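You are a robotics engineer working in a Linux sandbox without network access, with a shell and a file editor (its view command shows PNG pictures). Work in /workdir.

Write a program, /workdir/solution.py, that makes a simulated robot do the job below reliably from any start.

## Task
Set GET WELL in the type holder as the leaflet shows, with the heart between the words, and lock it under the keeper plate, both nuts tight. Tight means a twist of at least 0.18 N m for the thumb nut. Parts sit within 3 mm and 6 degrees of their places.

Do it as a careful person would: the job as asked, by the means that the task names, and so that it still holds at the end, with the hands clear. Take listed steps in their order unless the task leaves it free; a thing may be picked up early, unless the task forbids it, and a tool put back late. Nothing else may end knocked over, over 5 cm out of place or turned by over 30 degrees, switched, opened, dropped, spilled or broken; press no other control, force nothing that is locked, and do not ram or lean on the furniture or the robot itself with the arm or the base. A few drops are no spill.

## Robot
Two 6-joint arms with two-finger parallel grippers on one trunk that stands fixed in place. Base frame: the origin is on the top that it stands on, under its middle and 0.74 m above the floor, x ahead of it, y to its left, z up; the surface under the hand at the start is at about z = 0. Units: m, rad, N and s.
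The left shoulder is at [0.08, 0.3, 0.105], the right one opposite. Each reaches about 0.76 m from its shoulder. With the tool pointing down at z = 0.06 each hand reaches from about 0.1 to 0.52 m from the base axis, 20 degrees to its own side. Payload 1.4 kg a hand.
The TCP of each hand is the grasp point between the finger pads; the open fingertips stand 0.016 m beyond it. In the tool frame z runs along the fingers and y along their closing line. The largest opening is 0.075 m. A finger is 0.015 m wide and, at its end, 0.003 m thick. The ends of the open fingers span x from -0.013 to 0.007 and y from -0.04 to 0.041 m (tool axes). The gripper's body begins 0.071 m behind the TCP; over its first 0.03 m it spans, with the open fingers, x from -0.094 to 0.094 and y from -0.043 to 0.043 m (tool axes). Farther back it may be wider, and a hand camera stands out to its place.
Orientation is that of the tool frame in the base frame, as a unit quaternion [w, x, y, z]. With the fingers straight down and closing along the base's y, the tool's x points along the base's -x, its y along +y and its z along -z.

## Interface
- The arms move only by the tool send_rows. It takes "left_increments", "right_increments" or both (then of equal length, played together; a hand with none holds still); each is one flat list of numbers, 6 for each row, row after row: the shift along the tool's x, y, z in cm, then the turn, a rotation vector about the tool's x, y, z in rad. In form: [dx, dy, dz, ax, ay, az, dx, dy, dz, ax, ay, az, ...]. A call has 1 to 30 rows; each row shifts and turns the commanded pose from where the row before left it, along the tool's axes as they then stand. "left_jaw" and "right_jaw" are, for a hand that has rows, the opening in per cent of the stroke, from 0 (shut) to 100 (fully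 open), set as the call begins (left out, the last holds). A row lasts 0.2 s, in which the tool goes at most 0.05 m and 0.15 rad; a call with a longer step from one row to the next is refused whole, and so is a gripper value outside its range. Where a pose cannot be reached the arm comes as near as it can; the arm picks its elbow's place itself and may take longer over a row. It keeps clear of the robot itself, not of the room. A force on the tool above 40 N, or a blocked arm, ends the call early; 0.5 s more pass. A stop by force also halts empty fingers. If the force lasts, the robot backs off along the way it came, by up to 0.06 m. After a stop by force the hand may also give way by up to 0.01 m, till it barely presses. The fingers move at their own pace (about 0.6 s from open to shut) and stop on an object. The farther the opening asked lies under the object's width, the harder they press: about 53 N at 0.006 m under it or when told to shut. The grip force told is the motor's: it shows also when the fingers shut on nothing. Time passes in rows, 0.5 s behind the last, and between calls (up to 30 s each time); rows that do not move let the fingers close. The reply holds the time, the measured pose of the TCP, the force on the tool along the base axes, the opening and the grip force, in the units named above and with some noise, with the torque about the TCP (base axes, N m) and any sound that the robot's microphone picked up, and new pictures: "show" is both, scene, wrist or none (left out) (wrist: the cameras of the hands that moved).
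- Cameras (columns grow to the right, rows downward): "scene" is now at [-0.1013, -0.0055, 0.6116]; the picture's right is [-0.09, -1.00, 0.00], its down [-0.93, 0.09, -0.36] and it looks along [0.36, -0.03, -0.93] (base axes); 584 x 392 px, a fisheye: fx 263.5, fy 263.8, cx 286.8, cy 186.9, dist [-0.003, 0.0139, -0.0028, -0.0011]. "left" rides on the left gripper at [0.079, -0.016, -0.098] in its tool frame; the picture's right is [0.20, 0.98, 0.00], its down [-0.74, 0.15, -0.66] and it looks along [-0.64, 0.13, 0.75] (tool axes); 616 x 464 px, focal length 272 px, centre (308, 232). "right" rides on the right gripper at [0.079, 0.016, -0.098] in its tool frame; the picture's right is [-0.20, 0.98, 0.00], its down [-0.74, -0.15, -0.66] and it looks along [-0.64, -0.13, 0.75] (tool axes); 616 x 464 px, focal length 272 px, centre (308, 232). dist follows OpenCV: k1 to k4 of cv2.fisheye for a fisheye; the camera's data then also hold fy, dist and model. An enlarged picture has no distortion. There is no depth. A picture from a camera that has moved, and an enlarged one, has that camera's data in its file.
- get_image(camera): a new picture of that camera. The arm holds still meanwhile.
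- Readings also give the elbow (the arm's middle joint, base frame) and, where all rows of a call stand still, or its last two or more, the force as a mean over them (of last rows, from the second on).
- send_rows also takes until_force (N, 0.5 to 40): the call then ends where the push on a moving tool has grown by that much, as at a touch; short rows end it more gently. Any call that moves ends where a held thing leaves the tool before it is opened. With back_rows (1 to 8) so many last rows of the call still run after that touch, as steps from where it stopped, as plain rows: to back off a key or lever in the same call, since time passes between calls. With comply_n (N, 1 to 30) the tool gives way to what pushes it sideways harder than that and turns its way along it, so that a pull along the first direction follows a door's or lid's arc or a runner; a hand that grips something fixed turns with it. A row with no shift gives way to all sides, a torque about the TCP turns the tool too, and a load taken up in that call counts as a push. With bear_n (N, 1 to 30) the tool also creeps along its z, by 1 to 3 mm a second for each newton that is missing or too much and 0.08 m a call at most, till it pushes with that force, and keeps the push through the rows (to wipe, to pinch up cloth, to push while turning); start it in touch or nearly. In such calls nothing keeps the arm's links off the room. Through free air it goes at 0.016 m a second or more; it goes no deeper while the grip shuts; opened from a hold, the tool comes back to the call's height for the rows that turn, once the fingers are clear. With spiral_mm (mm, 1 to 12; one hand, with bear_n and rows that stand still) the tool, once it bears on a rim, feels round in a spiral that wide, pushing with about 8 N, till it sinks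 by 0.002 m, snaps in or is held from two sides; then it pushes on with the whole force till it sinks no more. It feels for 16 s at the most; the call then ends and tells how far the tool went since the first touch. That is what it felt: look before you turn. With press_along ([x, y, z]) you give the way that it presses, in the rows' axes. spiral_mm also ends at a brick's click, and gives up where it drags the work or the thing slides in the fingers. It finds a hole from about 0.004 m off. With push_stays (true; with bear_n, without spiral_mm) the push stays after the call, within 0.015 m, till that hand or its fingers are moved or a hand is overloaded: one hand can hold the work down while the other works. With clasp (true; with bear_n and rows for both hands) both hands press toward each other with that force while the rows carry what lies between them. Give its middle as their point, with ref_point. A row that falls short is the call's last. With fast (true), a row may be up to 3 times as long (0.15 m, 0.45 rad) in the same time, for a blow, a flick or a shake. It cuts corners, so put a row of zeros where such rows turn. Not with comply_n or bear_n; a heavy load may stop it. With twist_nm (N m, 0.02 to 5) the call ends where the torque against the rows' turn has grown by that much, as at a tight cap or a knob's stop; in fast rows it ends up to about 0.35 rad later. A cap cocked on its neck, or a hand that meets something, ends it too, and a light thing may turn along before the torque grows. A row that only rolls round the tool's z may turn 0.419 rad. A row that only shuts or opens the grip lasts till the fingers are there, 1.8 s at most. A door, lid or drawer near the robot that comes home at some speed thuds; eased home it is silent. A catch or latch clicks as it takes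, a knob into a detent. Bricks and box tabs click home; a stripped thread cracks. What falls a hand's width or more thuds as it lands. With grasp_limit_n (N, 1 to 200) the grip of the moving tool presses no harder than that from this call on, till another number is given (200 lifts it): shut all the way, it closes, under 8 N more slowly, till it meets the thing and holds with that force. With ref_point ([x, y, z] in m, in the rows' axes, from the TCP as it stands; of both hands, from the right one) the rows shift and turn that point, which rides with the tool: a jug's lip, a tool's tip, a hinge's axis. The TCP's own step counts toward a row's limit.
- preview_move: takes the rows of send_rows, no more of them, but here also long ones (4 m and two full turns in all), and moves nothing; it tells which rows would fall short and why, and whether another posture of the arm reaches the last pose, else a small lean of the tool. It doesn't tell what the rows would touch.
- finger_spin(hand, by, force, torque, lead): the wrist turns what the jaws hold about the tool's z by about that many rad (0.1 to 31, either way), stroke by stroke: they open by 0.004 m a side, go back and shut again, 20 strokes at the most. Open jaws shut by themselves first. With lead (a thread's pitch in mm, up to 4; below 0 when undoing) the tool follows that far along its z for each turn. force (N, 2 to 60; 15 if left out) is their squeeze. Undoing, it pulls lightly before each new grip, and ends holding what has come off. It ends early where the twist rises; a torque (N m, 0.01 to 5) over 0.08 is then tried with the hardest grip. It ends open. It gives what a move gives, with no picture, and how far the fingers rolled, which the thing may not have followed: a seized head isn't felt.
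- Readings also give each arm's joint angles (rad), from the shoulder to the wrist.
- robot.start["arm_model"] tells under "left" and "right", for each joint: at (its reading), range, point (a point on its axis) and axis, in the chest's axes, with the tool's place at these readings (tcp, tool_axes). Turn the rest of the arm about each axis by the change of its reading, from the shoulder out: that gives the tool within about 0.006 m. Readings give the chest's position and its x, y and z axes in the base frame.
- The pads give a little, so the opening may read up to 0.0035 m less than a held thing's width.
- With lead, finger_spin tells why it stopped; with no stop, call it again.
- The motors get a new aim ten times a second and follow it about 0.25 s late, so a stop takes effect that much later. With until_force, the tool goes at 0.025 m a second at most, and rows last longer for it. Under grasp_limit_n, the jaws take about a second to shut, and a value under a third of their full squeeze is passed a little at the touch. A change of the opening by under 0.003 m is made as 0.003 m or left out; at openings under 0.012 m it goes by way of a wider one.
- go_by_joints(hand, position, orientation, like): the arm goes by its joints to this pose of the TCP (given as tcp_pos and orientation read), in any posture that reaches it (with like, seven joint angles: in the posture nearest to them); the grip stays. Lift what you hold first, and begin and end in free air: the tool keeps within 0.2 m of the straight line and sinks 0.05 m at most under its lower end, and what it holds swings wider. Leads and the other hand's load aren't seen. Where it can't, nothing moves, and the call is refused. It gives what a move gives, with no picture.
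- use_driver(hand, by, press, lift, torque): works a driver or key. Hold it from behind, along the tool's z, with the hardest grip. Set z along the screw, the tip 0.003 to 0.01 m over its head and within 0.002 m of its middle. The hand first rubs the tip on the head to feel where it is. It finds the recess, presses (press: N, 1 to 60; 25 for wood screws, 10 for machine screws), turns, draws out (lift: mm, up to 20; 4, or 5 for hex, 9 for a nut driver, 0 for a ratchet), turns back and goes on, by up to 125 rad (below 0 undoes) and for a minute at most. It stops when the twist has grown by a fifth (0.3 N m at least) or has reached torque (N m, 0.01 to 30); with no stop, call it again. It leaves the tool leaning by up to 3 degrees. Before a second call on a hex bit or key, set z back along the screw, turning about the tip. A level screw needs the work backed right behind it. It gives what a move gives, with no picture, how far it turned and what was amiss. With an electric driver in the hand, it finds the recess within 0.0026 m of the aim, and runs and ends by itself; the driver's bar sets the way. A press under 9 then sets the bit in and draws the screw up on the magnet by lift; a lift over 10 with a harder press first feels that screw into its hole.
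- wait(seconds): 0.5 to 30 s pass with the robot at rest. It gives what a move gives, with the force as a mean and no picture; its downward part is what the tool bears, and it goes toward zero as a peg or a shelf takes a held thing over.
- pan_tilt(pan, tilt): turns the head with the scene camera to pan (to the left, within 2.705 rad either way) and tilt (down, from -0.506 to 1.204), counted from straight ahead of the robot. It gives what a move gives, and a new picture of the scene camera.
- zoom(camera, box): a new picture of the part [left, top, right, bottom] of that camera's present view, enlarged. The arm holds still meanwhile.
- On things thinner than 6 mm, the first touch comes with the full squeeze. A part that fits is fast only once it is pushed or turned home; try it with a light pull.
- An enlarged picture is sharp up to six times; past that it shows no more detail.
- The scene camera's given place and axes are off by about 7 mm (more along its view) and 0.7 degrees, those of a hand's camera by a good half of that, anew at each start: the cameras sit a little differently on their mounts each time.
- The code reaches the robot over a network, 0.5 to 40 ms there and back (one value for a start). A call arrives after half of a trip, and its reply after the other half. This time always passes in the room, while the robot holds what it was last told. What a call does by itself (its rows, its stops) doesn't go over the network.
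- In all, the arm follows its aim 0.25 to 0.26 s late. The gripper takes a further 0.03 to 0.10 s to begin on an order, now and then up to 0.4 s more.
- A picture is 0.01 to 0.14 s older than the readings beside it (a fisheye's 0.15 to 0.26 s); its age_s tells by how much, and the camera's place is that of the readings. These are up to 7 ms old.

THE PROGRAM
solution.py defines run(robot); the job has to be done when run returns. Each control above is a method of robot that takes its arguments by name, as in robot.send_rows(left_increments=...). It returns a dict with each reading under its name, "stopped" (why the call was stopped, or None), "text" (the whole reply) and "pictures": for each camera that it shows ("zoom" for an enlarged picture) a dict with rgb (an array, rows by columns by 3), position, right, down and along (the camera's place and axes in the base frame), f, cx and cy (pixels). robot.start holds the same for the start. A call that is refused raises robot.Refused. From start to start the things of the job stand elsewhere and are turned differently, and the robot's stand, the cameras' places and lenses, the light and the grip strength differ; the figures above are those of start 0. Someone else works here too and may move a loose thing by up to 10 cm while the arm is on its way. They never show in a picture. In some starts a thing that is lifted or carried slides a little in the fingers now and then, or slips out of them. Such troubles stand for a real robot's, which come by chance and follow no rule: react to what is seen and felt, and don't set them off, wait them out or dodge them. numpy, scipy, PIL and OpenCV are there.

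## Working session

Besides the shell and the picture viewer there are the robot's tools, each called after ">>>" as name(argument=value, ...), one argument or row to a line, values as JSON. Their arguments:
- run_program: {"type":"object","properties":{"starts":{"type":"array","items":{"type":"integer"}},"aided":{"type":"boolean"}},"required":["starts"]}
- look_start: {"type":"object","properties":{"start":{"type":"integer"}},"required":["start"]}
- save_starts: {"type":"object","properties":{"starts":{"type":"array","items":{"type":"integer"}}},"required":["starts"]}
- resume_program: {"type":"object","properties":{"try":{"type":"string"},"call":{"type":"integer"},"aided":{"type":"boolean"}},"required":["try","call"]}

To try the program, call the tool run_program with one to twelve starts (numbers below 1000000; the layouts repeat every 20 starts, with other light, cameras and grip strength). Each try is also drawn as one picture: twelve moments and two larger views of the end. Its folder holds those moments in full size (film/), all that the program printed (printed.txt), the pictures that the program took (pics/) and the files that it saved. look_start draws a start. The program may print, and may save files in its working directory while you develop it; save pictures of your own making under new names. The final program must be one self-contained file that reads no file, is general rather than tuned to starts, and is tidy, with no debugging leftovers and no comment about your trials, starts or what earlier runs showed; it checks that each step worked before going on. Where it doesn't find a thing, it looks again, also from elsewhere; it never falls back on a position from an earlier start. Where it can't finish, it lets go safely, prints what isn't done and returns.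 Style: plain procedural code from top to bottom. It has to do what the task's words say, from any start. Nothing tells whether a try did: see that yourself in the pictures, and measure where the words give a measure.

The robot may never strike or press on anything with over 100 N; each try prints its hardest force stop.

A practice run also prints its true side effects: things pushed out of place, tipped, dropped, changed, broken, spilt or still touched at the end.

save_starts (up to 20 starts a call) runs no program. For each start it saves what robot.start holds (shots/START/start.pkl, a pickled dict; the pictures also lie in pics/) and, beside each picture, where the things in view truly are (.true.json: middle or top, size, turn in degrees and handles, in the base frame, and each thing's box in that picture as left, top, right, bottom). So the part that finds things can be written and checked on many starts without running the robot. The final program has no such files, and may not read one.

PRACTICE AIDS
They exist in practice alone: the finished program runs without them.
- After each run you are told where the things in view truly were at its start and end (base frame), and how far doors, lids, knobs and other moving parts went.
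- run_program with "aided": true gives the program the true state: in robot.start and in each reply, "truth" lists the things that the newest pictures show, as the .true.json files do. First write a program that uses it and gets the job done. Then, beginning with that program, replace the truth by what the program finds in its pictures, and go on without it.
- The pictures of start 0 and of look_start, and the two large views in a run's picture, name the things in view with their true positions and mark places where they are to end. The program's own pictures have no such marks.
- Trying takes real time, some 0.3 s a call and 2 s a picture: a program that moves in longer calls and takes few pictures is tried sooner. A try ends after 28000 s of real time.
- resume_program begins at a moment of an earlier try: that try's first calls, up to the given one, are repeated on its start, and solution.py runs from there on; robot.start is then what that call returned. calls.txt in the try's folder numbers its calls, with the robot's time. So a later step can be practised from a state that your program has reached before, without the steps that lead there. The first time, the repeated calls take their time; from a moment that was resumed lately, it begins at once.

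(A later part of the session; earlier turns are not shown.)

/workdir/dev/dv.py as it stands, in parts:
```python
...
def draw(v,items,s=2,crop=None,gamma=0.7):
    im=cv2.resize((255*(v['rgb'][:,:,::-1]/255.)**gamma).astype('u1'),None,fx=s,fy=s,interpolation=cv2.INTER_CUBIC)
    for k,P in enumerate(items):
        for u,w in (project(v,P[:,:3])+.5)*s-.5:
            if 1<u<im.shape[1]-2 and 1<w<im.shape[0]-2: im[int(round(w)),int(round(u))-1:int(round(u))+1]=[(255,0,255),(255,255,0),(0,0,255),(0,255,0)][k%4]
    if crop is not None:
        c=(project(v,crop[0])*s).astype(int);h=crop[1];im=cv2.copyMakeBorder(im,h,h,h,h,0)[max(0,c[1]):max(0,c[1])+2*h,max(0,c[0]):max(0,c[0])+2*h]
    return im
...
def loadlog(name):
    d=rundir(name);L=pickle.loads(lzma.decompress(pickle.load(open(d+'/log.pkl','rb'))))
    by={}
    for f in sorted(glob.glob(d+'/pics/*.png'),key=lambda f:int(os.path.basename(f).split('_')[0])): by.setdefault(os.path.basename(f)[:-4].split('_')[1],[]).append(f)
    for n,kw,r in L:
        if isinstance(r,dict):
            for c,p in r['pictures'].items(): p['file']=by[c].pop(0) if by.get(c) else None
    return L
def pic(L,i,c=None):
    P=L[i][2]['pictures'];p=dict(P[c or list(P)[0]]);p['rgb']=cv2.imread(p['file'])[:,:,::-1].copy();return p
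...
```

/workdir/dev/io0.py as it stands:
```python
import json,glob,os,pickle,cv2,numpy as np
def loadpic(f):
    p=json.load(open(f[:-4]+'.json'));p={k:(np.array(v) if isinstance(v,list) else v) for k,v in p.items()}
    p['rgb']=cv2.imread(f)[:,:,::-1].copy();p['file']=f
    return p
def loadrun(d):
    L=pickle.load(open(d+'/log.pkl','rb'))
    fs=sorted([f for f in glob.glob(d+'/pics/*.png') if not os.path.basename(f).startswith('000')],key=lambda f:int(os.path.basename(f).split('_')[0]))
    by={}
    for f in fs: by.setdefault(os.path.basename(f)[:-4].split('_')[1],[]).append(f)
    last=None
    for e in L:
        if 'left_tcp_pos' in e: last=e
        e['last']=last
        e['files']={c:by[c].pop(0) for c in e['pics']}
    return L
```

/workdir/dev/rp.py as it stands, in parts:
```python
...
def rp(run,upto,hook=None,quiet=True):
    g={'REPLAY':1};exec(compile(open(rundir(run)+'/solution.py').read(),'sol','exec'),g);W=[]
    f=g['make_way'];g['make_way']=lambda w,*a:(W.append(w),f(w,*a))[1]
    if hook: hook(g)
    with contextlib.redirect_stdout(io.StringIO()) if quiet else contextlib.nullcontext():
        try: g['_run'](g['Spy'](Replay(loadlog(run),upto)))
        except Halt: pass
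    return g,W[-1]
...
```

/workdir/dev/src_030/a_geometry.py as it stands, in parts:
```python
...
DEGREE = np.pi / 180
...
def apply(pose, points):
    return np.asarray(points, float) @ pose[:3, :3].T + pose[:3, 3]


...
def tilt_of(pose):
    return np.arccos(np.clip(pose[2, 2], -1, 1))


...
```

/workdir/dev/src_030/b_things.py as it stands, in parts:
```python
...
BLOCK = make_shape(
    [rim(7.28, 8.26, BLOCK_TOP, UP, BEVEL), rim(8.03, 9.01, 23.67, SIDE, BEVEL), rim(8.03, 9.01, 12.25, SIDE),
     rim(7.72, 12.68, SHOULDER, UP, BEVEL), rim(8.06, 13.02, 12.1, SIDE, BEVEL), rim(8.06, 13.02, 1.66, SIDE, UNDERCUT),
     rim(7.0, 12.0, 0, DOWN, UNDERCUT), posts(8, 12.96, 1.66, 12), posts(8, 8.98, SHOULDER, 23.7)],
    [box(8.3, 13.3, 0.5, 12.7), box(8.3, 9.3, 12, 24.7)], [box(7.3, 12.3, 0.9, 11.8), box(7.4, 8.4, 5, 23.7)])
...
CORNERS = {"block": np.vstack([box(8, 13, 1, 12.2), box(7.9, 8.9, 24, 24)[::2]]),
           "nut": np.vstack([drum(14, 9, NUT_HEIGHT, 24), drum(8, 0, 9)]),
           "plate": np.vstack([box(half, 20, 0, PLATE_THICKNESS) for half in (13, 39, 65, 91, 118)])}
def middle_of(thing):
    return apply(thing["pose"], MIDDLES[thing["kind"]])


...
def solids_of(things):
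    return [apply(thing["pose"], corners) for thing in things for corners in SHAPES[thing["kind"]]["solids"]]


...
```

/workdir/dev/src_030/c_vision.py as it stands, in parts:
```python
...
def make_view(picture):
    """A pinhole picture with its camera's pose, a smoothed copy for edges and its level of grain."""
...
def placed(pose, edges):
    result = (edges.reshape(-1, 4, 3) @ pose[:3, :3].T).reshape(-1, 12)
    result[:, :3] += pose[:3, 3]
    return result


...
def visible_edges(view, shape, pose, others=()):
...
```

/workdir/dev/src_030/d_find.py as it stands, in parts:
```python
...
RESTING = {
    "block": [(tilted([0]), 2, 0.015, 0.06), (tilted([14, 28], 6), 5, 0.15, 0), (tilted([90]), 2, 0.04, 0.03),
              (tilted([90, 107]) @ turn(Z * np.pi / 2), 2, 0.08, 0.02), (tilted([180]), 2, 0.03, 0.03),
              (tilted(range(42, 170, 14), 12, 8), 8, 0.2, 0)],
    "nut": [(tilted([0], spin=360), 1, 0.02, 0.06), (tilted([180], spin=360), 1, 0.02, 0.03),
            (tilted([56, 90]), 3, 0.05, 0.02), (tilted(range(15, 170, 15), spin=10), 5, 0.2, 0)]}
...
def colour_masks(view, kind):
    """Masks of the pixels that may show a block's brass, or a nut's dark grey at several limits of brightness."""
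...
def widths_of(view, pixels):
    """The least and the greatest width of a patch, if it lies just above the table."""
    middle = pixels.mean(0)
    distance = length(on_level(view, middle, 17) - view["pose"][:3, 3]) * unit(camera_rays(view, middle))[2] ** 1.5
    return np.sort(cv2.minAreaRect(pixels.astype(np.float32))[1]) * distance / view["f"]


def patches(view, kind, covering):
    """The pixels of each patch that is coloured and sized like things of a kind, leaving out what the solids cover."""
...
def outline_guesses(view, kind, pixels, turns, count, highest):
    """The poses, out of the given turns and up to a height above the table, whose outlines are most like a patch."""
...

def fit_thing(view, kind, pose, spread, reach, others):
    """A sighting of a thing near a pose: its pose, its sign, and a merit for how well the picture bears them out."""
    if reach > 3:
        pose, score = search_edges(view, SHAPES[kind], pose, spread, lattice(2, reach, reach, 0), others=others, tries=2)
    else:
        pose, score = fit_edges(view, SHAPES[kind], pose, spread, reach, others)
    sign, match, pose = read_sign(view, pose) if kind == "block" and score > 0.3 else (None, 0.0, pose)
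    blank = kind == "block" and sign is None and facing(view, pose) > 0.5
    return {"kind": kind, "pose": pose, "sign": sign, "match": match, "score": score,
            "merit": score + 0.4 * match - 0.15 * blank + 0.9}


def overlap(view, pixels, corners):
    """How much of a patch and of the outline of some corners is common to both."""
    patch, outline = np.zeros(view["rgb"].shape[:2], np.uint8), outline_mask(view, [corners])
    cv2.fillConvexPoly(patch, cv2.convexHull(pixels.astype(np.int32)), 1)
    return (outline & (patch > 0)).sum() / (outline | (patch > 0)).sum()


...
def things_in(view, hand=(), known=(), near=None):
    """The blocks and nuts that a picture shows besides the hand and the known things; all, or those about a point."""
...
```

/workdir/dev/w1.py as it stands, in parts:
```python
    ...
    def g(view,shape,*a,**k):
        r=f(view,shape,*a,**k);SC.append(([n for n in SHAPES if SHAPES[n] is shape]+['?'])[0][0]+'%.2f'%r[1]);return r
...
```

View /tmp/a.png

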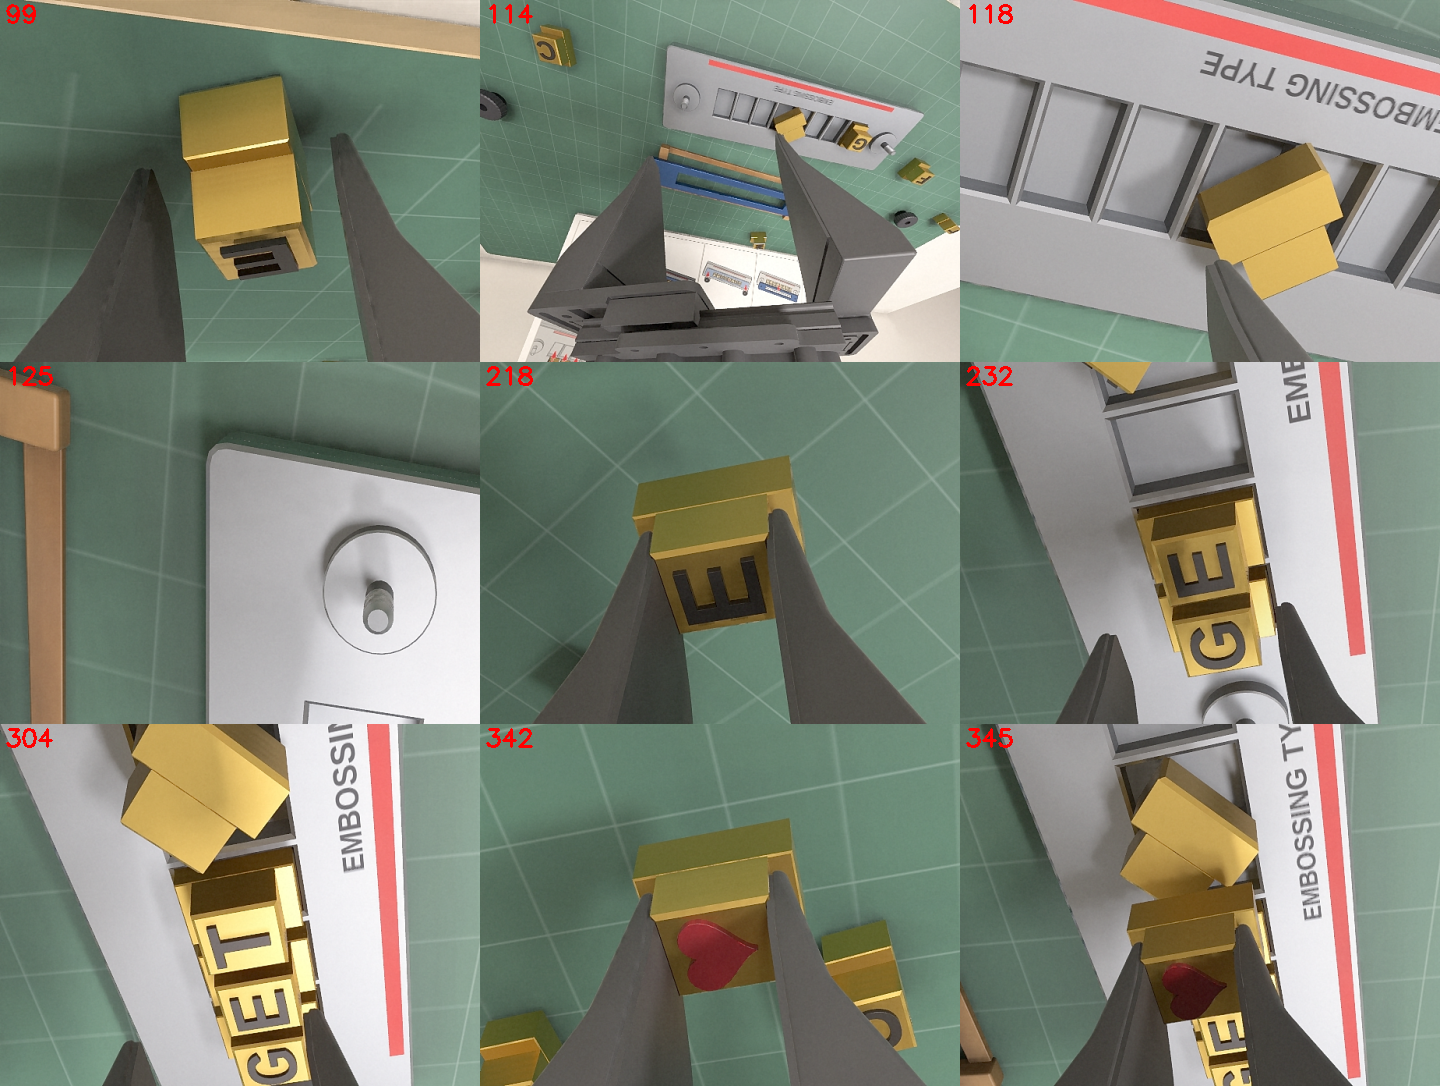

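```bash
cd /workdir/dev && cat dv.py; cat b11.py; cat rp.py; cat ../src/c_vision.py
```

```text
import glob,os,sys,json,pickle
for f in sorted(glob.glob('/workdir/src/[a-y]_*.py')): exec(compile(open(f).read(),f,'exec'))
sys.path.append('/workdir');from mont import mont
from io0 import loadpic,loadrun
np.set_printoptions(precision=3,suppress=True,linewidth=170)
def V(f):
    if not f.startswith('/'): f=glob.glob('/workdir/runs/'+f.split(':')[0]+'*/pics/'+f.split(':')[1]+'*.png')[-1]
    v=make_view(loadpic(f));v['file']=f;return v
def draw(v,items,s=2,crop=None,gamma=0.7):
    im=cv2.resize((255*(v['rgb'][:,:,::-1]/255.)**gamma).astype('u1'),None,fx=s,fy=s,interpolation=cv2.INTER_CUBIC)
    for k,P in enumerate(items):
        for u,w in (project(v,P[:,:3])+.5)*s-.5:
            if 1<u<im.shape[1]-2 and 1<w<im.shape[0]-2: im[int(round(w)),int(round(u))-1:int(round(u))+1]=[(255,0,255),(255,255,0),(0,0,255),(0,255,0)][k%4]
    if crop is not None:
        c=(project(v,crop[0])*s).astype(int);h=crop[1];im=cv2.copyMakeBorder(im,h,h,h,h,0)[max(0,c[1]):max(0,c[1])+2*h,max(0,c[0]):max(0,c[0])+2*h]
    return im
def bundle(obs,model,par,fixed,widths=(3,2,2,1.5,1.5,1,1,.8,.8),damp=3.):
    """obs: dicts view,pose,spread,(others),(key),(arg); poses sharing key are one"""
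    names=[k for k in par if k not in fixed];K=len(names);keys=sorted({o.setdefault('key',i) for i,o in enumerate(obs)},key=str)
    for o in obs: o.setdefault('about',o['pose'])
    for wd in widths:
        H=np.zeros((K+6*len(keys),)*2);b=np.zeros(len(H));sc=[]
        for o in obs:
            v=o['view'];arg=o.get('arg',());M=model(par,*arg);E=M['edges'];vis=visible_edges(v,M,o['pose'],o.get('others',()))
            ok=(E[:,None,:6]==vis[None,:,:6]).all(2).any(1)
            e=placed(o['pose'],E[ok]);w_=max(.7,wd*v['f']/900);n,m,w=nearest_edges(v,e,w_);p0=project(v,e[:,:3])
            J=np.zeros((len(m),len(H)));i=K+6*keys.index(o['key'])
            for k in range(K): J[:,k]=((project(v,apply(o['pose'],model({**par,names[k]:par[names[k]]+1e-4},*arg)['edges'][ok,:3]))-p0)*n).sum(1)/1e-4
            for k in range(6): J[:,i+k]=((project(v,apply(nudged(o['pose'],np.eye(6)[k]*1e-5),E[ok,:3]))-p0)*n).sum(1)/1e-5
            W=w/(1+(m/w_)**2)**2;H+=(J.T*W)@J;b+=(J.T*W)@m;F=1/np.square(o['spread'],dtype=float);H[i:i+6,i:i+6]+=np.diag(F);b[i:i+6]+=F*difference(o['about'],o['pose'])
            sc.append(np.mean(w*np.exp(-.5*m*m)))
        dx=np.linalg.solve(H+np.diag([damp]*K+[1e-6]*6*len(keys)),b)
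        for k in range(K): par[names[k]]+=dx[k]
        for o in obs: i=K+6*keys.index(o['key']);o['pose']=nudged(o['pose'],dx[i:i+6])
    print(np.round(sc,2));print({k:round(float(v),2) for k,v in par.items()})
def tool_read(r,h):
    q=r[h+'_orientation'];T=shift(1000*np.array(r[h+'_tcp_pos']));T[:3,:3]=Rotation.from_quat([*q[1:],q[0]]).as_matrix();return T
import lzma
def rundir(name): return glob.glob('/workdir/runs/'+name)[0] if '*' in name else '/workdir/runs/'+name
def loadlog(name):
    d=rundir(name);L=pickle.loads(lzma.decompress(pickle.load(open(d+'/log.pkl','rb'))))
    by={}
    for f in sorted(glob.glob(d+'/pics/*.png'),key=lambda f:int(os.path.basename(f).split('_')[0])): by.setdefault(os.path.basename(f)[:-4].split('_')[1],[]).append(f)
    for n,kw,r in L:
        if isinstance(r,dict):
            for c,p in r['pictures'].items(): p['file']=by[c].pop(0) if by.get(c) else None
    return L
def pic(L,i,c=None):
    P=L[i][2]['pictures'];p=dict(P[c or list(P)[0]]);p['rgb']=cv2.imread(p['file'])[:,:,::-1].copy();return p
def truth0(s):
    th={}
    for c in ['scene','left','right']:
        for t in json.load(open(f'/workdir/shots/{s%20}/pics/000_{c}.true.json'))['things']: th[(t['name'],tuple(t['centre']))]=t
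    return list(th.values())
# regression: things_in on logged hover zooms and scene zooms, old results vs new
from rp import *
import time,dv
out=[]
if not os.path.exists('found.pkl'):
  for run in ['018_start22','018_start28','018_start30','018_start26','010_start3']:
    def hook(g):
        f=g['things_in']
        def ti(view,others=(),near=None):
            r=f(view,others,near);n=len(g['LOG'])-1
            if near is None: n=[i for i in range(n-10,n+1) if 'zoom' in g['LOG'][i][2].get('pictures',{}) and np.allclose(g['camera_pose'](g['LOG'][i][2]['pictures']['zoom']),view['pose']) and np.allclose(view['centre']+.5,[g['LOG'][i][2]['pictures']['zoom'][k] for k in ('cx','cy')])][-1]
            out.append(dict(run=run,call=n,pose=view['pose'],others=list(others),near=near,old=[dict(x) for x in r]));return r
        g['things_in']=ti
    rp(run,620 if '28' in run else 150 if '30' in run else 5000,hook)
  pickle.dump(out,open('found.pkl','wb'))
out=pickle.load(open('found.pkl','rb'));Ls={};print(len(out));tt=0
def ds(t): return '%s:%s %s t%.0f m%.2f'%(t['kind'][0],t['sign'],middle_of(t).round().astype(int),tilt_of(t['pose'])/DEGREE,t['merit'])
for o in out:
    L=Ls.get(o['run']) or Ls.setdefault(o['run'],loadlog(o['run']))
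    v=make_view(pic(L,o['call']));v['pose']=o['pose'];t0=time.time();new=things_in(v,o['others'],(),o['near']);dt=time.time()-t0;tt+=dt
    same=lambda a,b:a['kind']==b['kind'] and a['sign']==b['sign'] and length(middle_of(a)-middle_of(b))<(2.5 if o['near'] is not None else 6) and abs(tilt_of(a['pose'])-tilt_of(b['pose']))<.12
    lost=[ds(a) for a in o['old'] if not any(same(a,b) for b in new)];got=[ds(b) for b in new if not any(same(a,b) for a in o['old'])]
    if lost or got or dt>4: print(o['run'][-7:],o['call'],'near' if o['near'] is not None else 'scene','lost',lost,'got',got,'%.1fs'%dt)
print(tt)
"""replay: rp(run, upto, code='own'|'new') -> (globals, world); snapshot for resume"""
from dv import *
import io,contextlib,base64,zlib
class Halt(BaseException): pass
class Replay:
    class Refused(Exception): pass
    def __init__(s,L,upto): s.L=L;s.i=0;s.upto=upto;s.start=s.get(0)
    def get(s,i):
        r=s.L[i][2]
        if isinstance(r,str): raise s.Refused(r)
        return {**r,'pictures':{c:pic(s.L,i,c) for c in r['pictures']}}
    def __getattr__(s,name):
        def f(**kw):
            s.i+=1
            if s.i>s.upto or s.i>=len(s.L): raise Halt()
            assert s.L[s.i][0]==name,(s.i,name,s.L[s.i][0])
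            return s.get(s.i)
        return f
def rp(run,upto,hook=None,quiet=True):
    g={'REPLAY':1};exec(compile(open(rundir(run)+'/solution.py').read(),'sol','exec'),g);W=[]
    f=g['make_way'];g['make_way']=lambda w,*a:(W.append(w),f(w,*a))[1]
    if hook: hook(g)
    with contextlib.redirect_stdout(io.StringIO()) if quiet else contextlib.nullcontext():
        try: g['_run'](g['Spy'](Replay(loadlog(run),upto)))
        except Halt: pass
    return g,W[-1]
def freeze(g,w):
    w['robot']=None
    for a in w['arms'].values():
        a['robot']=None;a['reading']={k:v for k,v in a['reading'].items() if k!='pictures'}
    for t in w['things']:
        if 'grip' in t: t['gi']=[i for i,x in enumerate(g['SETTING_GRIPS'][t['kind']]) if x is t['grip']]
    return pickle.dumps(w)
if __name__=='__main__':
    run,upto=sys.argv[1],int(sys.argv[2]);g,w=rp(run,upto);L=loadlog(run)
    for n,a in w['arms'].items():
        v=make_view(pic(L,0,n));a.setdefault('lens',{'f':v['f'],'centre':v['centre'],'size':np.array(v['rgb'].shape[1::-1])})
    open('/workdir/dev/st_%s_%d.py'%(run,upto),'w').write("STATE=%r\n"%base64.b64encode(zlib.compress(freeze(g,w))))
# ---------------------------------------------------------------- pictures

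def camera_pose(picture):
    left, _, right = np.linalg.svd(np.c_[picture["right"], picture["down"], picture["along"]])
    pose = shift(1000 * np.array(picture["position"]))
    pose[:3, :3] = left @ right
    return pose


def make_view(picture):
    """A pinhole picture with its camera's pose, a smoothed copy for edges and its level of grain."""
    rgb = np.ascontiguousarray(picture["rgb"][..., :3], np.uint8)
    soft = cv2.GaussianBlur(np.sqrt(rgb.astype(np.float32) + 4), (0, 0), 0.7)
    grain = float(np.median(length(soft[::3, 1::2][:, :200] - soft[::3, ::2][:, :200])))
    return {"rgb": rgb, "soft": soft, "grain": max(0.06, grain), "maps": {}, "f": float(picture["f"]),
            "centre": np.array([picture["cx"], picture["cy"]]) - 0.5, "pose": camera_pose(picture)}


def project(view, points):
    seen = apply(inverse(view["pose"]), points)
    return seen[..., :2] / np.maximum(seen[..., 2:], 1.0) * view["f"] + view["centre"]


def camera_rays(view, pixels):
    flat = (np.asarray(pixels, float) - view["centre"]) / view["f"]
    return np.concatenate([flat, np.ones_like(flat[..., :1])], -1)


def on_level(view, pixels, height):
    """Where the rays through the pixels meet a level plane."""
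    rays = camera_rays(view, pixels) @ view["pose"][:3, :3].T
    eye = view["pose"][:3, 3]
    return eye + rays * (height - eye[2]) / np.minimum(rays[..., 2:], -1e-3)


def in_picture(view, pixels, margin=4):
    rows, columns = view["rgb"].shape[:2]
    return ((pixels > margin) & (pixels < np.array([columns, rows]) - 1 - margin)).all(-1)


def sample(image, pixels):
    pixels = np.asarray(pixels, np.float32)
    return cv2.remap(image, pixels[..., 0], pixels[..., 1], cv2.INTER_LINEAR, borderMode=cv2.BORDER_REPLICATE)


def flat_picture(view, image, pose, half_x, half_y, step):
    """The image as it lies on the x-y plane of a pose, with x to the right and y upward."""
    x, y = np.meshgrid(np.arange(step / 2 - half_x, half_x, step), np.arange(half_y - step / 2, -half_y, -step))
    return sample(image, project(view, apply(pose, np.stack([x, y, 0 * x], -1))))


def outline_mask(view, solids):
    mask = np.zeros(view["rgb"].shape[:2], np.uint8)
    for corners in solids:
        hull = cv2.convexHull(np.round(8 * np.clip(project(view, corners), -4000, 4000)).astype(np.int32))
        cv2.fillConvexPoly(mask, hull, 1, shift=3)
    return mask > 0


def colours(view, blur=1.0):
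    """Red, green and blue, smoothed and kept above zero."""
    return np.moveaxis(cv2.GaussianBlur(view["rgb"].astype(np.float32), (0, 0), blur) + 3, -1, 0)


def hues(view, blur=1.5):
    """How green and how warm each pixel is, whatever its brightness."""
    red, green, blue = np.log(colours(view, blur))
    return green - (red + blue) / 2, red - blue


def mat_mask(view):
    greenness, warmth = hues(view)
    return (greenness > 0.1) & (warmth > -0.55) & (warmth < 0.33)


def plate_mask(view):
    red, green, blue = colours(view, 0.5)
    return (blue > 1.5 * red) & (blue > 1.25 * green)


def square(size):
    return np.ones((max(2, round(size)),) * 2, np.uint8)


def pieces(mask, least):
    """The pixels of each connected piece of a mask that has at least so many."""
    count, labels, stats, _ = cv2.connectedComponentsWithStats(mask.astype(np.uint8))
    return [np.argwhere(labels == k)[:, ::-1].astype(float) for k in range(1, count) if stats[k, 4] >= least]


# ---------------------------------------------------------------- the camera's pose from the mat's grid

def grid_lines(view):
    """Points on the mat's thin bright lines, and the lines' directions there."""
    scale = float(np.clip(0.6 + view["f"] / 600, 1.0, 2.6))
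    on_mat = cv2.erode(mat_mask(view).astype(np.uint8), square(2 * round(2 * scale) + 1), borderValue=0) > 0
    if on_mat.sum() < 2000:
        return np.zeros((0, 2)), np.zeros((0, 2))
    grey = cv2.GaussianBlur(np.log(view["rgb"].astype(np.float32).sum(2) + 20), (0, 0), scale)
    slope_y, slope_x = np.gradient(grey)
    xx, yy = (cv2.Sobel(grey, cv2.CV_32F, dx, dy, ksize=1) for dx, dy in ((2, 0), (0, 2)))
    xy = np.gradient(slope_x, axis=0)
    even, odd = (cv2.GaussianBlur(part, (0, 0), 1.5 * scale) for part in (xx - yy, 2 * xy))
    angle, strength = 0.5 * np.arctan2(-odd, -even), np.hypot(even, odd)
    nx, ny = np.cos(angle), np.sin(angle)
    bend = xx * nx * nx + 2 * xy * nx * ny + yy * ny * ny
    offset = -(slope_x * nx + slope_y * ny) / np.minimum(bend, -1e-9)
    crest = on_mat & (np.abs(offset * nx) <= 0.5) & (np.abs(offset * ny) <= 0.5) & (-bend > 0.6 * strength)
    crest &= strength > 2 * np.percentile(strength[on_mat], 40)
    y, x = np.nonzero(crest)
    keep = slice(None, None, len(x) // 4000 + 1)
    return np.c_[x + (offset * nx)[crest], y + (offset * ny)[crest]][keep], np.c_[-ny[crest], nx[crest]][keep]


def grid_pose(view, guess):
    """The camera's pose in the grid's frame, true in x and y up to whole squares; None if the grid is unclear."""
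    pixels, directions = grid_lines(view)
    if len(pixels) < 300:
        return None
    rays, axes = camera_rays(view, pixels), guess[:3, :3]
    planes = unit(np.cross(rays, np.c_[directions, np.zeros(len(rays))]))
    for width in (0.15, 0.1, 0.06, 0.04, 0.03, 0.03):
        normals = planes @ axes.T
        along = (np.abs(normals[:, 1]) < np.abs(normals[:, 0])).astype(int)
        miss, slopes = normals[np.arange(len(along)), along], np.cross(normals, np.eye(3)[along])
        weighted = slopes.T / (1 + (miss / width) ** 2) ** 2
        axes = turn(np.linalg.solve(weighted @ slopes + np.eye(3), -weighted @ miss))[:3, :3] @ axes
    keep = (np.abs(miss) < 0.12) & (unit(rays @ axes.T)[:, 2] < -0.35)
    rays, across = rays[keep], 1 - along[keep]
    if np.bincount(across, minlength=2).min() < 80:
        return None
    each, ways = np.arange(len(rays)), rays @ axes.T
    spans = -ways[each, across] / ways[:, 2]
    heights = guess[2, 3] - MAT_TOP + np.arange(-20, 20, 0.5)
    waves = np.exp(2j * np.pi * np.outer(heights, spans) / GRID) * unit(ways)[:, 2] ** 2
    sums = np.array([waves[:, across == axis].sum(1) for axis in (0, 1)])
    best = np.abs(sums).sum(0).argmax()
    eye = np.r_[-np.angle(sums[:, best]) * GRID / (2 * np.pi), heights[best]]
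    for width in (3, 2, 1, 0.7, 0.5, 0.3, 0.3, 0.3):
        ways = rays @ axes.T
        spans = -ways[each, across] / ways[:, 2]
        slopes = np.c_[np.eye(2)[across], spans] * (-eye[2] / ways[:, 2:])
        blur = length((slopes @ axes)[:, :2]) / 120
        miss = wrap(eye[across] + eye[2] * spans, GRID) / blur
        slopes = np.c_[np.eye(2)[across], spans, np.cross(ways, slopes)] / blur[:, None]
        weighted = slopes.T / (1 + (miss / width) ** 2) ** 2
        step = np.linalg.solve(weighted @ slopes + 1e-6 * np.eye(6), -weighted @ miss)
        eye, axes = eye + step[:3], turn(step[3:])[:3, :3] @ axes
    spread = np.sqrt(np.diag(np.linalg.inv(weighted @ slopes + 1e-6 * np.eye(6))))
    pose = shift(eye + Z * MAT_TOP)
    pose[:3, :3] = axes
    clear = (np.abs(miss) < 0.4).mean() > 0.66 and spread[3:].max() < 0.01
    return pose if clear and length(difference(pose, guess)[3:]) < 15 * DEGREE else None


# ---------------------------------------------------------------- fitting a thing's edges to a picture

def placed(pose, edges):
    result = (edges.reshape(-1, 4, 3) @ pose[:3, :3].T).reshape(-1, 12)
    result[:, :3] += pose[:3, 3]
    return result


def hidden(view, points, solids):
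    """Which points lie behind any of the convex solids."""
    result = np.zeros(len(points), bool)
    ways = unit(view["pose"][:3, 3] - points)
    for corners in solids:
        faces = ConvexHull(corners).equations
        rates = ways @ faces[:, :3].T
        meets = -(points @ faces[:, :3].T + faces[:, 3]) / np.where(np.abs(rates) < 1e-9, 1e-9, rates)
        enter, leave = np.where(rates < 0, meets, -1e9).max(1), np.where(rates >= 0, meets, 1e9).min(1)
        result |= (enter < leave) & (leave > 0.3)
    return result


def visible_edges(view, shape, pose, others=()):
    edges = placed(pose, shape["edges"])
    ways = unit(view["pose"][:3, 3] - edges[:, :3])
    keep = np.maximum((ways * edges[:, 6:9]).sum(1), (ways * edges[:, 9:]).sum(1)) > 0.1
    keep &= in_picture(view, project(view, edges[:, :3]))
    keep[keep] = ~hidden(view, edges[keep, :3], [apply(pose, core) for core in shape["cores"]] + list(others))
    return shape["edges"][keep]


def nearest_edges(view, edges, width):
    """For each point of placed edges: the normal in the picture, the way to an edge there and that edge's weight."""
    pixels = project(view, edges[:, :3])
    along = unit(project(view, edges[:, :3] + 0.1 * edges[:, 3:6]) - pixels)
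    normals = np.c_[-along[:, 1], along[:, 0]]
    offsets = np.arange(-int(3 * width) - 2.5, int(3 * width) + 2.6, 0.5)
    lines = pixels[:, None] + offsets[:, None] * normals[:, None]
    profiles = sum(sample(view["soft"], lines + k * along[:, None]) for k in range(-2, 3)) / 5
    steps = length(profiles[:, 2:] - profiles[:, :-2])
    before, peak, after = steps[:, :-2], steps[:, 1:-1], steps[:, 2:]
    places = offsets[2:-2] + 0.25 * np.clip((before - after) / np.minimum(before - 2 * peak + after, -1e-6), -2, 2)
    strength = np.clip(np.where((peak > before) & (peak >= after), peak, 0) / view["grain"] - 1.1, 0, 4)
    best = (np.arange(len(edges)), (strength ** 0.7 * np.exp(-0.5 * (places / width) ** 2)).argmax(1))
    return normals, places[best], np.minimum(strength[best] / 2.5, 1)


def fit_edges(view, shape, pose, spread, reach=1.0, others=(), about=None):
    """Moves a shape from pose onto the edges within reach in the picture; gives its pose and how well it matches.

    spread tells how far the shape may lie from the pose `about` along and about each base axis.
    """
    about = pose if about is None else about
    firmness = np.diag(1 / np.square(spread, dtype=float))
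    eye, axes = view["pose"][:3, 3], view["pose"][:3, :3]
    first = max(1.0, reach * view["f"] / length(pose[:3, 3] - eye))
    for count, width in enumerate(np.geomspace(first, 0.8, 8)):
        if count % 3 == 0:
            shown = visible_edges(view, shape, pose, others)
        if len(shown) < 12:
            return pose, 0.0
        edges = placed(pose, shown)
        normals, miss, weights = nearest_edges(view, edges, width)
        seen = (edges[:, :3] - eye) @ axes
        slopes = np.c_[normals, -(normals * seen[:, :2]).sum(1) / seen[:, 2]] * view["f"] / seen[:, 2:] @ axes.T
        slopes = np.c_[slopes, np.cross(edges[:, :3] - pose[:3, 3], slopes)]
        weighted = slopes.T * weights / (1 + (miss / width) ** 2) ** 2 * min(1, 200 / len(miss)) / width ** 2
        pull = weighted @ miss + firmness @ difference(about, pose)
        pose = nudged(pose, np.linalg.solve(weighted @ slopes + firmness, pull))
    _, miss, weights = nearest_edges(view, placed(pose, shown), 1.0)
    return pose, float(np.mean(weights * np.exp(-0.5 * miss ** 2)))


def edge_maps(view, size):
    """For eight directions, how strong an edge lies within so many pixels of each pixel."""
    if size not in view["maps"]:
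        down, across = np.gradient(cv2.GaussianBlur(view["soft"], (0, 0), 1.0), axis=(0, 1))
        maps = []
        for angle in np.arange(8) * np.pi / 8:
            ahead = length(across * np.cos(angle) + down * np.sin(angle))
            aside = length(down * np.cos(angle) - across * np.sin(angle))
            strength = np.tanh(np.maximum(ahead - 1.5 * aside, 0) / (2 * view["grain"])).astype(np.float32)
            maps.append(cv2.blur(cv2.dilate(strength, np.ones((size, size), np.uint8)), (size, size)))
        view["maps"][size] = np.pad(maps, ((0, 0), (1, 1), (1, 1)), constant_values=0.25)
    return view["maps"][size]


def best_fit(fits):
    return max(fits, key=lambda fit: fit[1])


def search_edges(view, shape, pose, spread, shifts, angles=(0,), others=(), tries=5):
    """Tries a shape at all the shifts and turns about z, fits the likeliest places and gives the best fit."""
    shown = visible_edges(view, shape, pose, others)
    if len(shown) < 12:
        return pose, 0.0
    shown = shown[::len(shown) // 300 + 1]
    gap = np.sort(length(shifts - shifts[0]))[1]
    maps = edge_maps(view, int(0.5 * gap * view["f"] / length(pose[:3, 3] - view["pose"][:3, 3]) + 0.5) * 2 + 1)
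    scores = []
    for angle in angles:
        edges = placed(nudged(pose, np.r_[0, 0, 0, Z * angle]), shown)
        along = project(view, edges[:, :3] + 0.1 * edges[:, 3:6]) - project(view, edges[:, :3])
        kinds = np.round(np.arctan2(along[:, 0], -along[:, 1]) * 8 / np.pi).astype(int) % 8
        pixels = np.clip(project(view, edges[:, :3] + shifts[:, None]) + 1.5, 0, np.array(maps.shape[:0:-1]) - 1)
        scores.append(maps[kinds, pixels[..., 1].astype(int), pixels[..., 0].astype(int)].mean(1))
    scores, fits = np.array(scores), []
    for _ in range(tries):
        angle, place = np.unravel_index(scores.argmax(), scores.shape)
        start = nudged(pose, np.r_[shifts[place], Z * angles[angle]])
        fits.append(fit_edges(view, shape, start, spread, 0.7 * gap, others, pose))
        scores[:, length(shifts - shifts[place]) < 1.6 * gap] = 0
    return best_fit(fits)


def lattice(gap, *reaches):
    """Shifts a gap apart, within a reach along each of x, y and z."""
    return np.array(list(itertools.product(*[np.arange(-(r // gap), r // gap + 1) * gap for r in reaches])), float)
```

```bash
cd /workdir/dev && cat > d1.py <<'E'
from rp import *
out=[]
def hook(g):
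    f=g['things_in']
    def ti(view,hand=(),known=(),near=None):
        r=f(view,hand,known,near);n=len(g['LOG'])-1
        out.append(dict(call=n,pose=view['pose'],hand=list(hand),known=[{k:v for k,v in t.items() if k!='grip'} for t in known],near=near,old=[dict(x) for x in r]));return r
    g['things_in']=ti
rp('030_start62',140,hook)
pickle.dump(out,open('/tmp/ti62.pkl','wb'))
def ds(t): return '%s:%s %s t%.0f s%.2f m%.2f'%(t['kind'][0],t['sign'],middle_of(t).round().astype(int),tilt_of(t['pose'])/DEGREE,t['score'],t['merit'])
for o in out:
    if o['call']>110: print(o['call'],o['near'],[ds(t) for t in o['old']])
E
time python3 d1.py
```

```text
115 [ 321.81 -277.05   17.  ] ['b:C [ 322 -277   18] t0 s0.89 m2.30']
116 [318.02 -55.54  17.  ] ['b:None [319 -59  20] t79 s0.60 m1.42']
117 [322.58 125.86  17.  ] ['b:F [321 121  18] t0 s0.89 m2.28']
118 [314.68 -80.09  17.  ] ['b:None [318 -59  20] t78 s0.62 m1.43']
122 [ 394.86 -172.62   17.  ] []
123 [310.77 -53.88  17.  ] []
124 [520.8    4.39  17.  ] ['b:W [523   4  19] t0 s0.88 m2.28']
125 [ 354.15 -166.45   17.  ] []
126 [314.27 -81.47  17.  ] ['n:None [315 -84  17] t55 s0.78 m1.32']
127 [308.51 -18.4   17.  ] []
132 [ 168.87 -282.45   17.  ] ['b:E [ 164 -287   12] t0 s0.88 m2.27']
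133 [ 397.8  -350.22   17.  ] ['n:None [ 398 -348   17] t0 s0.92 m1.81']
real	0m45.478s
user	0m50.324s
sys	0m0.702s
```

```bash
cd /workdir/dev && cat > d2.py <<'E'
from dv import *
import time
out=pickle.load(open('/tmp/ti62.pkl','rb'));L=loadlog('030_start62')
def ds(t): return '%s:%s %s t%.0f s%.2f m%.2f'%(t['kind'][0],t['sign'],middle_of(t).round().astype(int),tilt_of(t['pose'])/DEGREE,t['score'],t['merit'])
ims=[]
for o in out:
    if o['call'] not in (116,118,123,126): continue
    v=make_view(pic(L,o['call']));v['pose']=o['pose']
    P=patches(v,'block',o['hand']+solids_of([t for t in o['known'] if t['kind']=='block']))
    print(o['call'],[(len(p),widths_of(v,p).round(1)) for p in P],v['pose'][:3,3])
    f=fit_thing;allf=[]
    def ft(*a):
        r=f(*a);allf.append(r);return r
    globals()['fit_thing']=ft
    t0=time.time();r=things_in(v,o['hand'],o['known'],o['near']);print(time.time()-t0,[ds(t) for t in r])
    globals()['fit_thing']=f
    for t in sorted([t for t in allf if t['kind']=='block'],key=lambda t:-t['merit'])[:6]: print('    ',ds(t))
    im=draw(v,[placed(t['pose'],visible_edges(v,BLOCK,t['pose'])) for t in r if t['kind']=='block'],1)
    m=colour_masks(v,'block')[0];im2=im.copy();im2[m]=(0,0,255)
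    ims.append(np.hstack([cv2.resize(im,(616,464)),cv2.resize(im2,(616,464))]))
cv2.imwrite('/tmp/a.png',np.vstack(ims[:3]))
E
python3 d2.py
```

```text
116 [(24174, array([29.3, 35.5]))] [ 244.018 -162.46   219.213]
4.989605665206909 ['b:None [319 -59  20] t79 s0.60 m1.42']
118 [(22373, array([29.3, 35.4]))] [ 244.018 -162.46   219.213]
4.911983489990234 ['b:None [318 -59  20] t78 s0.62 m1.43']
123 [(9516, array([25.1, 33.1]))] [ 331.585 -216.223  218.038]
4.401464223861694 []
126 [(10010, array([28., 33.]))] [ 331.585 -216.223  218.038]
5.183587551116943 ['n:None [315 -84  17] t55 s0.78 m1.32']
```

View /tmp/a.png

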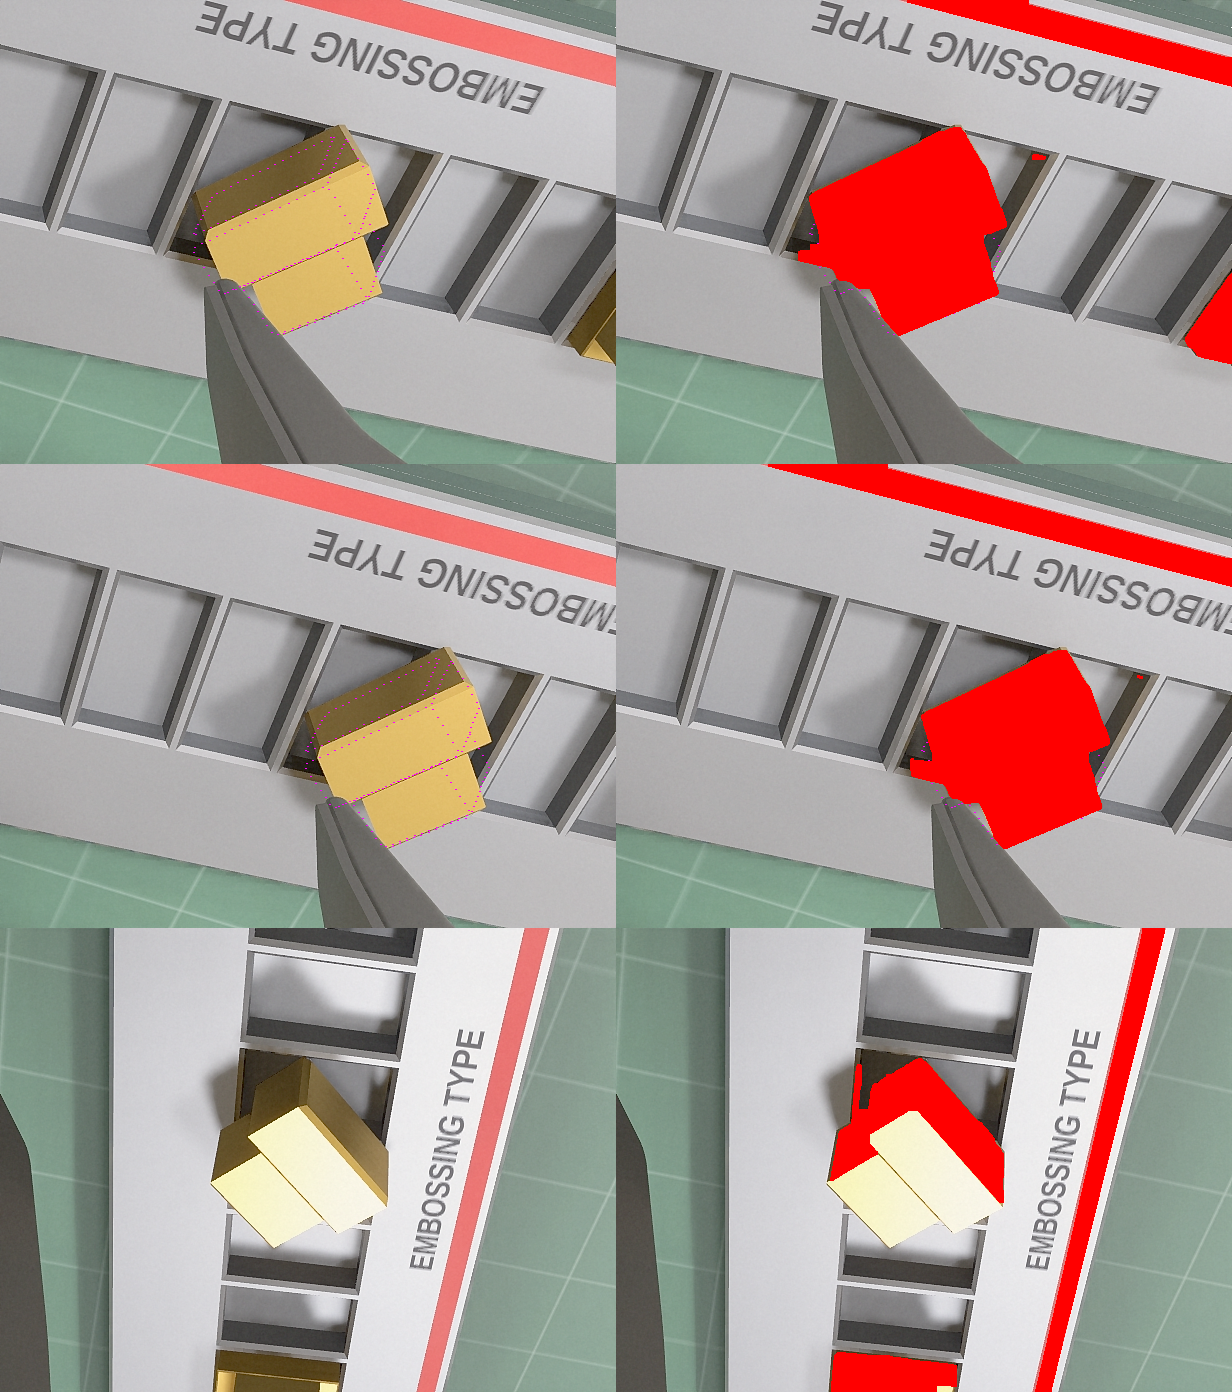

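```bash
cd /workdir/dev && cat > d3.py <<'E'
from dv import *
import time
out=pickle.load(open('/tmp/ti62.pkl','rb'));L=loadlog('030_start62')
def ds(t): return '%s:%s %s t%.0f h%.0f s%.2f m%.2f'%(t['kind'][0],t['sign'],middle_of(t).round().astype(int),tilt_of(t['pose'])/DEGREE,np.arctan2(t['pose'][1,2],t['pose'][0,2])/DEGREE,t['score'],t['merit'])
for o in out:
    if o['call'] not in (116,123): continue
    v=make_view(pic(L,o['call']));v['pose']=o['pose']
    P=patches(v,'block',o['hand']+solids_of([t for t in o['known'] if t['kind']=='block']))[0]
    others=o['hand']+solids_of(o['known'])
    turns,count,sway,bonus=RESTING['block'][2]
    for highest in (0,40):
        for g in outline_guesses(v,'block',P,turns,8,highest):
            f=fit_thing(v,'block',g,[4,4,3+highest/20,sway,sway,.15],1.3,others)
            print(highest,ds(dict(f,pose=g)),'->',ds(f),'%.2f'%overlap(v,P,apply(f['pose'],CORNERS['block'])))
    im=v['rgb'];print(im[im.shape[0]//2-3:im.shape[0]//2+40:8,im.shape[1]//2].tolist())
E
python3 d3.py
```

```text
0 b:None [321 -56  12] t90 h60 s0.00 m0.90 -> b:None [321 -56  12] t90 h60 s0.00 m0.90 0.78
0 b:None [320 -56  12] t90 h176 s0.00 m0.90 -> b:None [320 -56  12] t90 h176 s0.00 m0.90 0.81
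0 b:None [321 -57  12] t90 h-64 s0.00 m0.90 -> b:None [321 -57  12] t90 h-64 s0.00 m0.90 0.77
0 b:None [319 -57  12] t90 h-168 s0.00 m0.90 -> b:None [319 -57  12] t90 h-168 s0.00 m0.90 0.79
0 b:None [321 -56  12] t90 h44 s0.00 m0.90 -> b:None [321 -56  12] t90 h44 s0.00 m0.90 0.79
0 b:None [320 -56  12] t90 h76 s0.00 m0.90 -> b:None [320 -56  12] t90 h76 s0.00 m0.90 0.77
0 b:None [321 -57  12] t90 h-48 s0.00 m0.90 -> b:None [321 -57  12] t90 h-48 s0.00 m0.90 0.74
0 b:None [321 -57  12] t90 h-80 s0.00 m0.90 -> b:None [321 -57  12] t90 h-80 s0.00 m0.90 0.77
40 b:None [315 -64  28] t90 h60 s0.48 m1.38 -> b:None [314 -65  31] t89 h55 s0.48 m1.38 0.88
40 b:None [314 -65  28] t90 h176 s0.17 m1.07 -> b:None [313 -65  29] t90 h177 s0.17 m1.07 0.85
40 b:None [314 -65  28] t90 h-168 s0.19 m1.09 -> b:None [314 -64  27] t90 h-167 s0.19 m1.09 0.83
40 b:None [315 -65  27] t90 h-64 s0.18 m1.08 -> b:None [316 -64  26] t90 h-64 s0.18 m1.08 0.78
40 b:None [316 -64  27] t90 h44 s0.77 m1.67 -> b:None [314 -65  31] t87 h49 s0.77 m1.67 0.89
40 b:None [315 -64  28] t90 h76 s0.22 m1.12 -> b:None [314 -64  28] t90 h77 s0.22 m1.12 0.82
40 b:None [315 -65  27] t90 h-80 s0.18 m1.08 -> b:None [315 -66  28] t89 h-82 s0.18 m1.08 0.77
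40 b:None [315 -65  28] t90 h-48 s0.25 m1.15 -> b:None [313 -67  32] t91 h-48 s0.25 m1.15 0.77
[[211, 165, 72], [212, 167, 72], [210, 165, 71], [209, 164, 70], [212, 167, 76], [210, 165, 72]]
0 b:None [314 -55  12] t90 h-72 s0.00 m0.75 -> b:None [314 -55  12] t90 h-72 s0.00 m0.75 0.72
0 b:None [314 -54  12] t90 h48 s0.00 m0.90 -> b:None [314 -54  12] t90 h48 s0.00 m0.90 0.79
0 b:None [314 -55  12] t90 h-56 s0.00 m0.75 -> b:None [314 -55  12] t90 h-56 s0.00 m0.75 0.76
0 b:None [314 -54  12] t90 h32 s0.00 m0.90 -> b:None [314 -54  12] t90 h32 s0.00 m0.90 0.73
0 b:None [314 -53  12] t90 h64 s0.00 m0.90 -> b:None [314 -53  12] t90 h64 s0.00 m0.90 0.75
0 b:None [313 -55  12] t90 h-88 s0.00 m0.75 -> b:None [313 -55  12] t90 h-88 s0.00 m0.75 0.70
0 b:None [312 -54  12] t90 h160 s0.00 m0.90 -> b:None [312 -54  12] t90 h160 s0.00 m0.90 0.69
0 b:None [313 -54  12] t90 h176 s0.00 m0.90 -> b:None [313 -54  12] t90 h176 s0.00 m0.90 0.64
40 b:None [314 -58  16] t90 h-72 s0.32 m1.07 -> b:None [314 -59  17] t91 h-74 s0.32 m1.07 0.71
40 b:None [314 -56  15] t90 h48 s0.28 m1.18 -> b:None [315 -58  19] t89 h45 s0.28 m1.18 0.73
40 b:None [314 -58  16] t90 h-56 s0.19 m0.94 -> b:None [315 -58  16] t90 h-57 s0.19 m0.94 0.77
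40 b:None [314 -56  15] t90 h64 s0.22 m1.12 -> b:None [314 -56  16] t89 h60 s0.22 m1.12 0.75
40 b:None [314 -57  16] t90 h32 s0.20 m1.10 -> b:None [315 -57  16] t89 h33 s0.20 m1.10 0.72
40 b:None [313 -58  16] t90 h-88 s0.17 m0.92 -> b:None [314 -60  18] t90 h-87 s0.17 m0.92 0.70
40 b:None [313 -57  15] t90 h160 s0.19 m1.09 -> b:None [313 -57  16] t91 h161 s0.19 m1.09 0.69
40 b:None [313 -58  16] t90 h176 s0.22 m1.12 -> b:None [313 -57  16] t91 h175 s0.22 m1.12 0.65
[[245, 240, 201], [246, 240, 203], [248, 242, 205], [244, 241, 203], [247, 242, 207], [246, 242, 207]]
```

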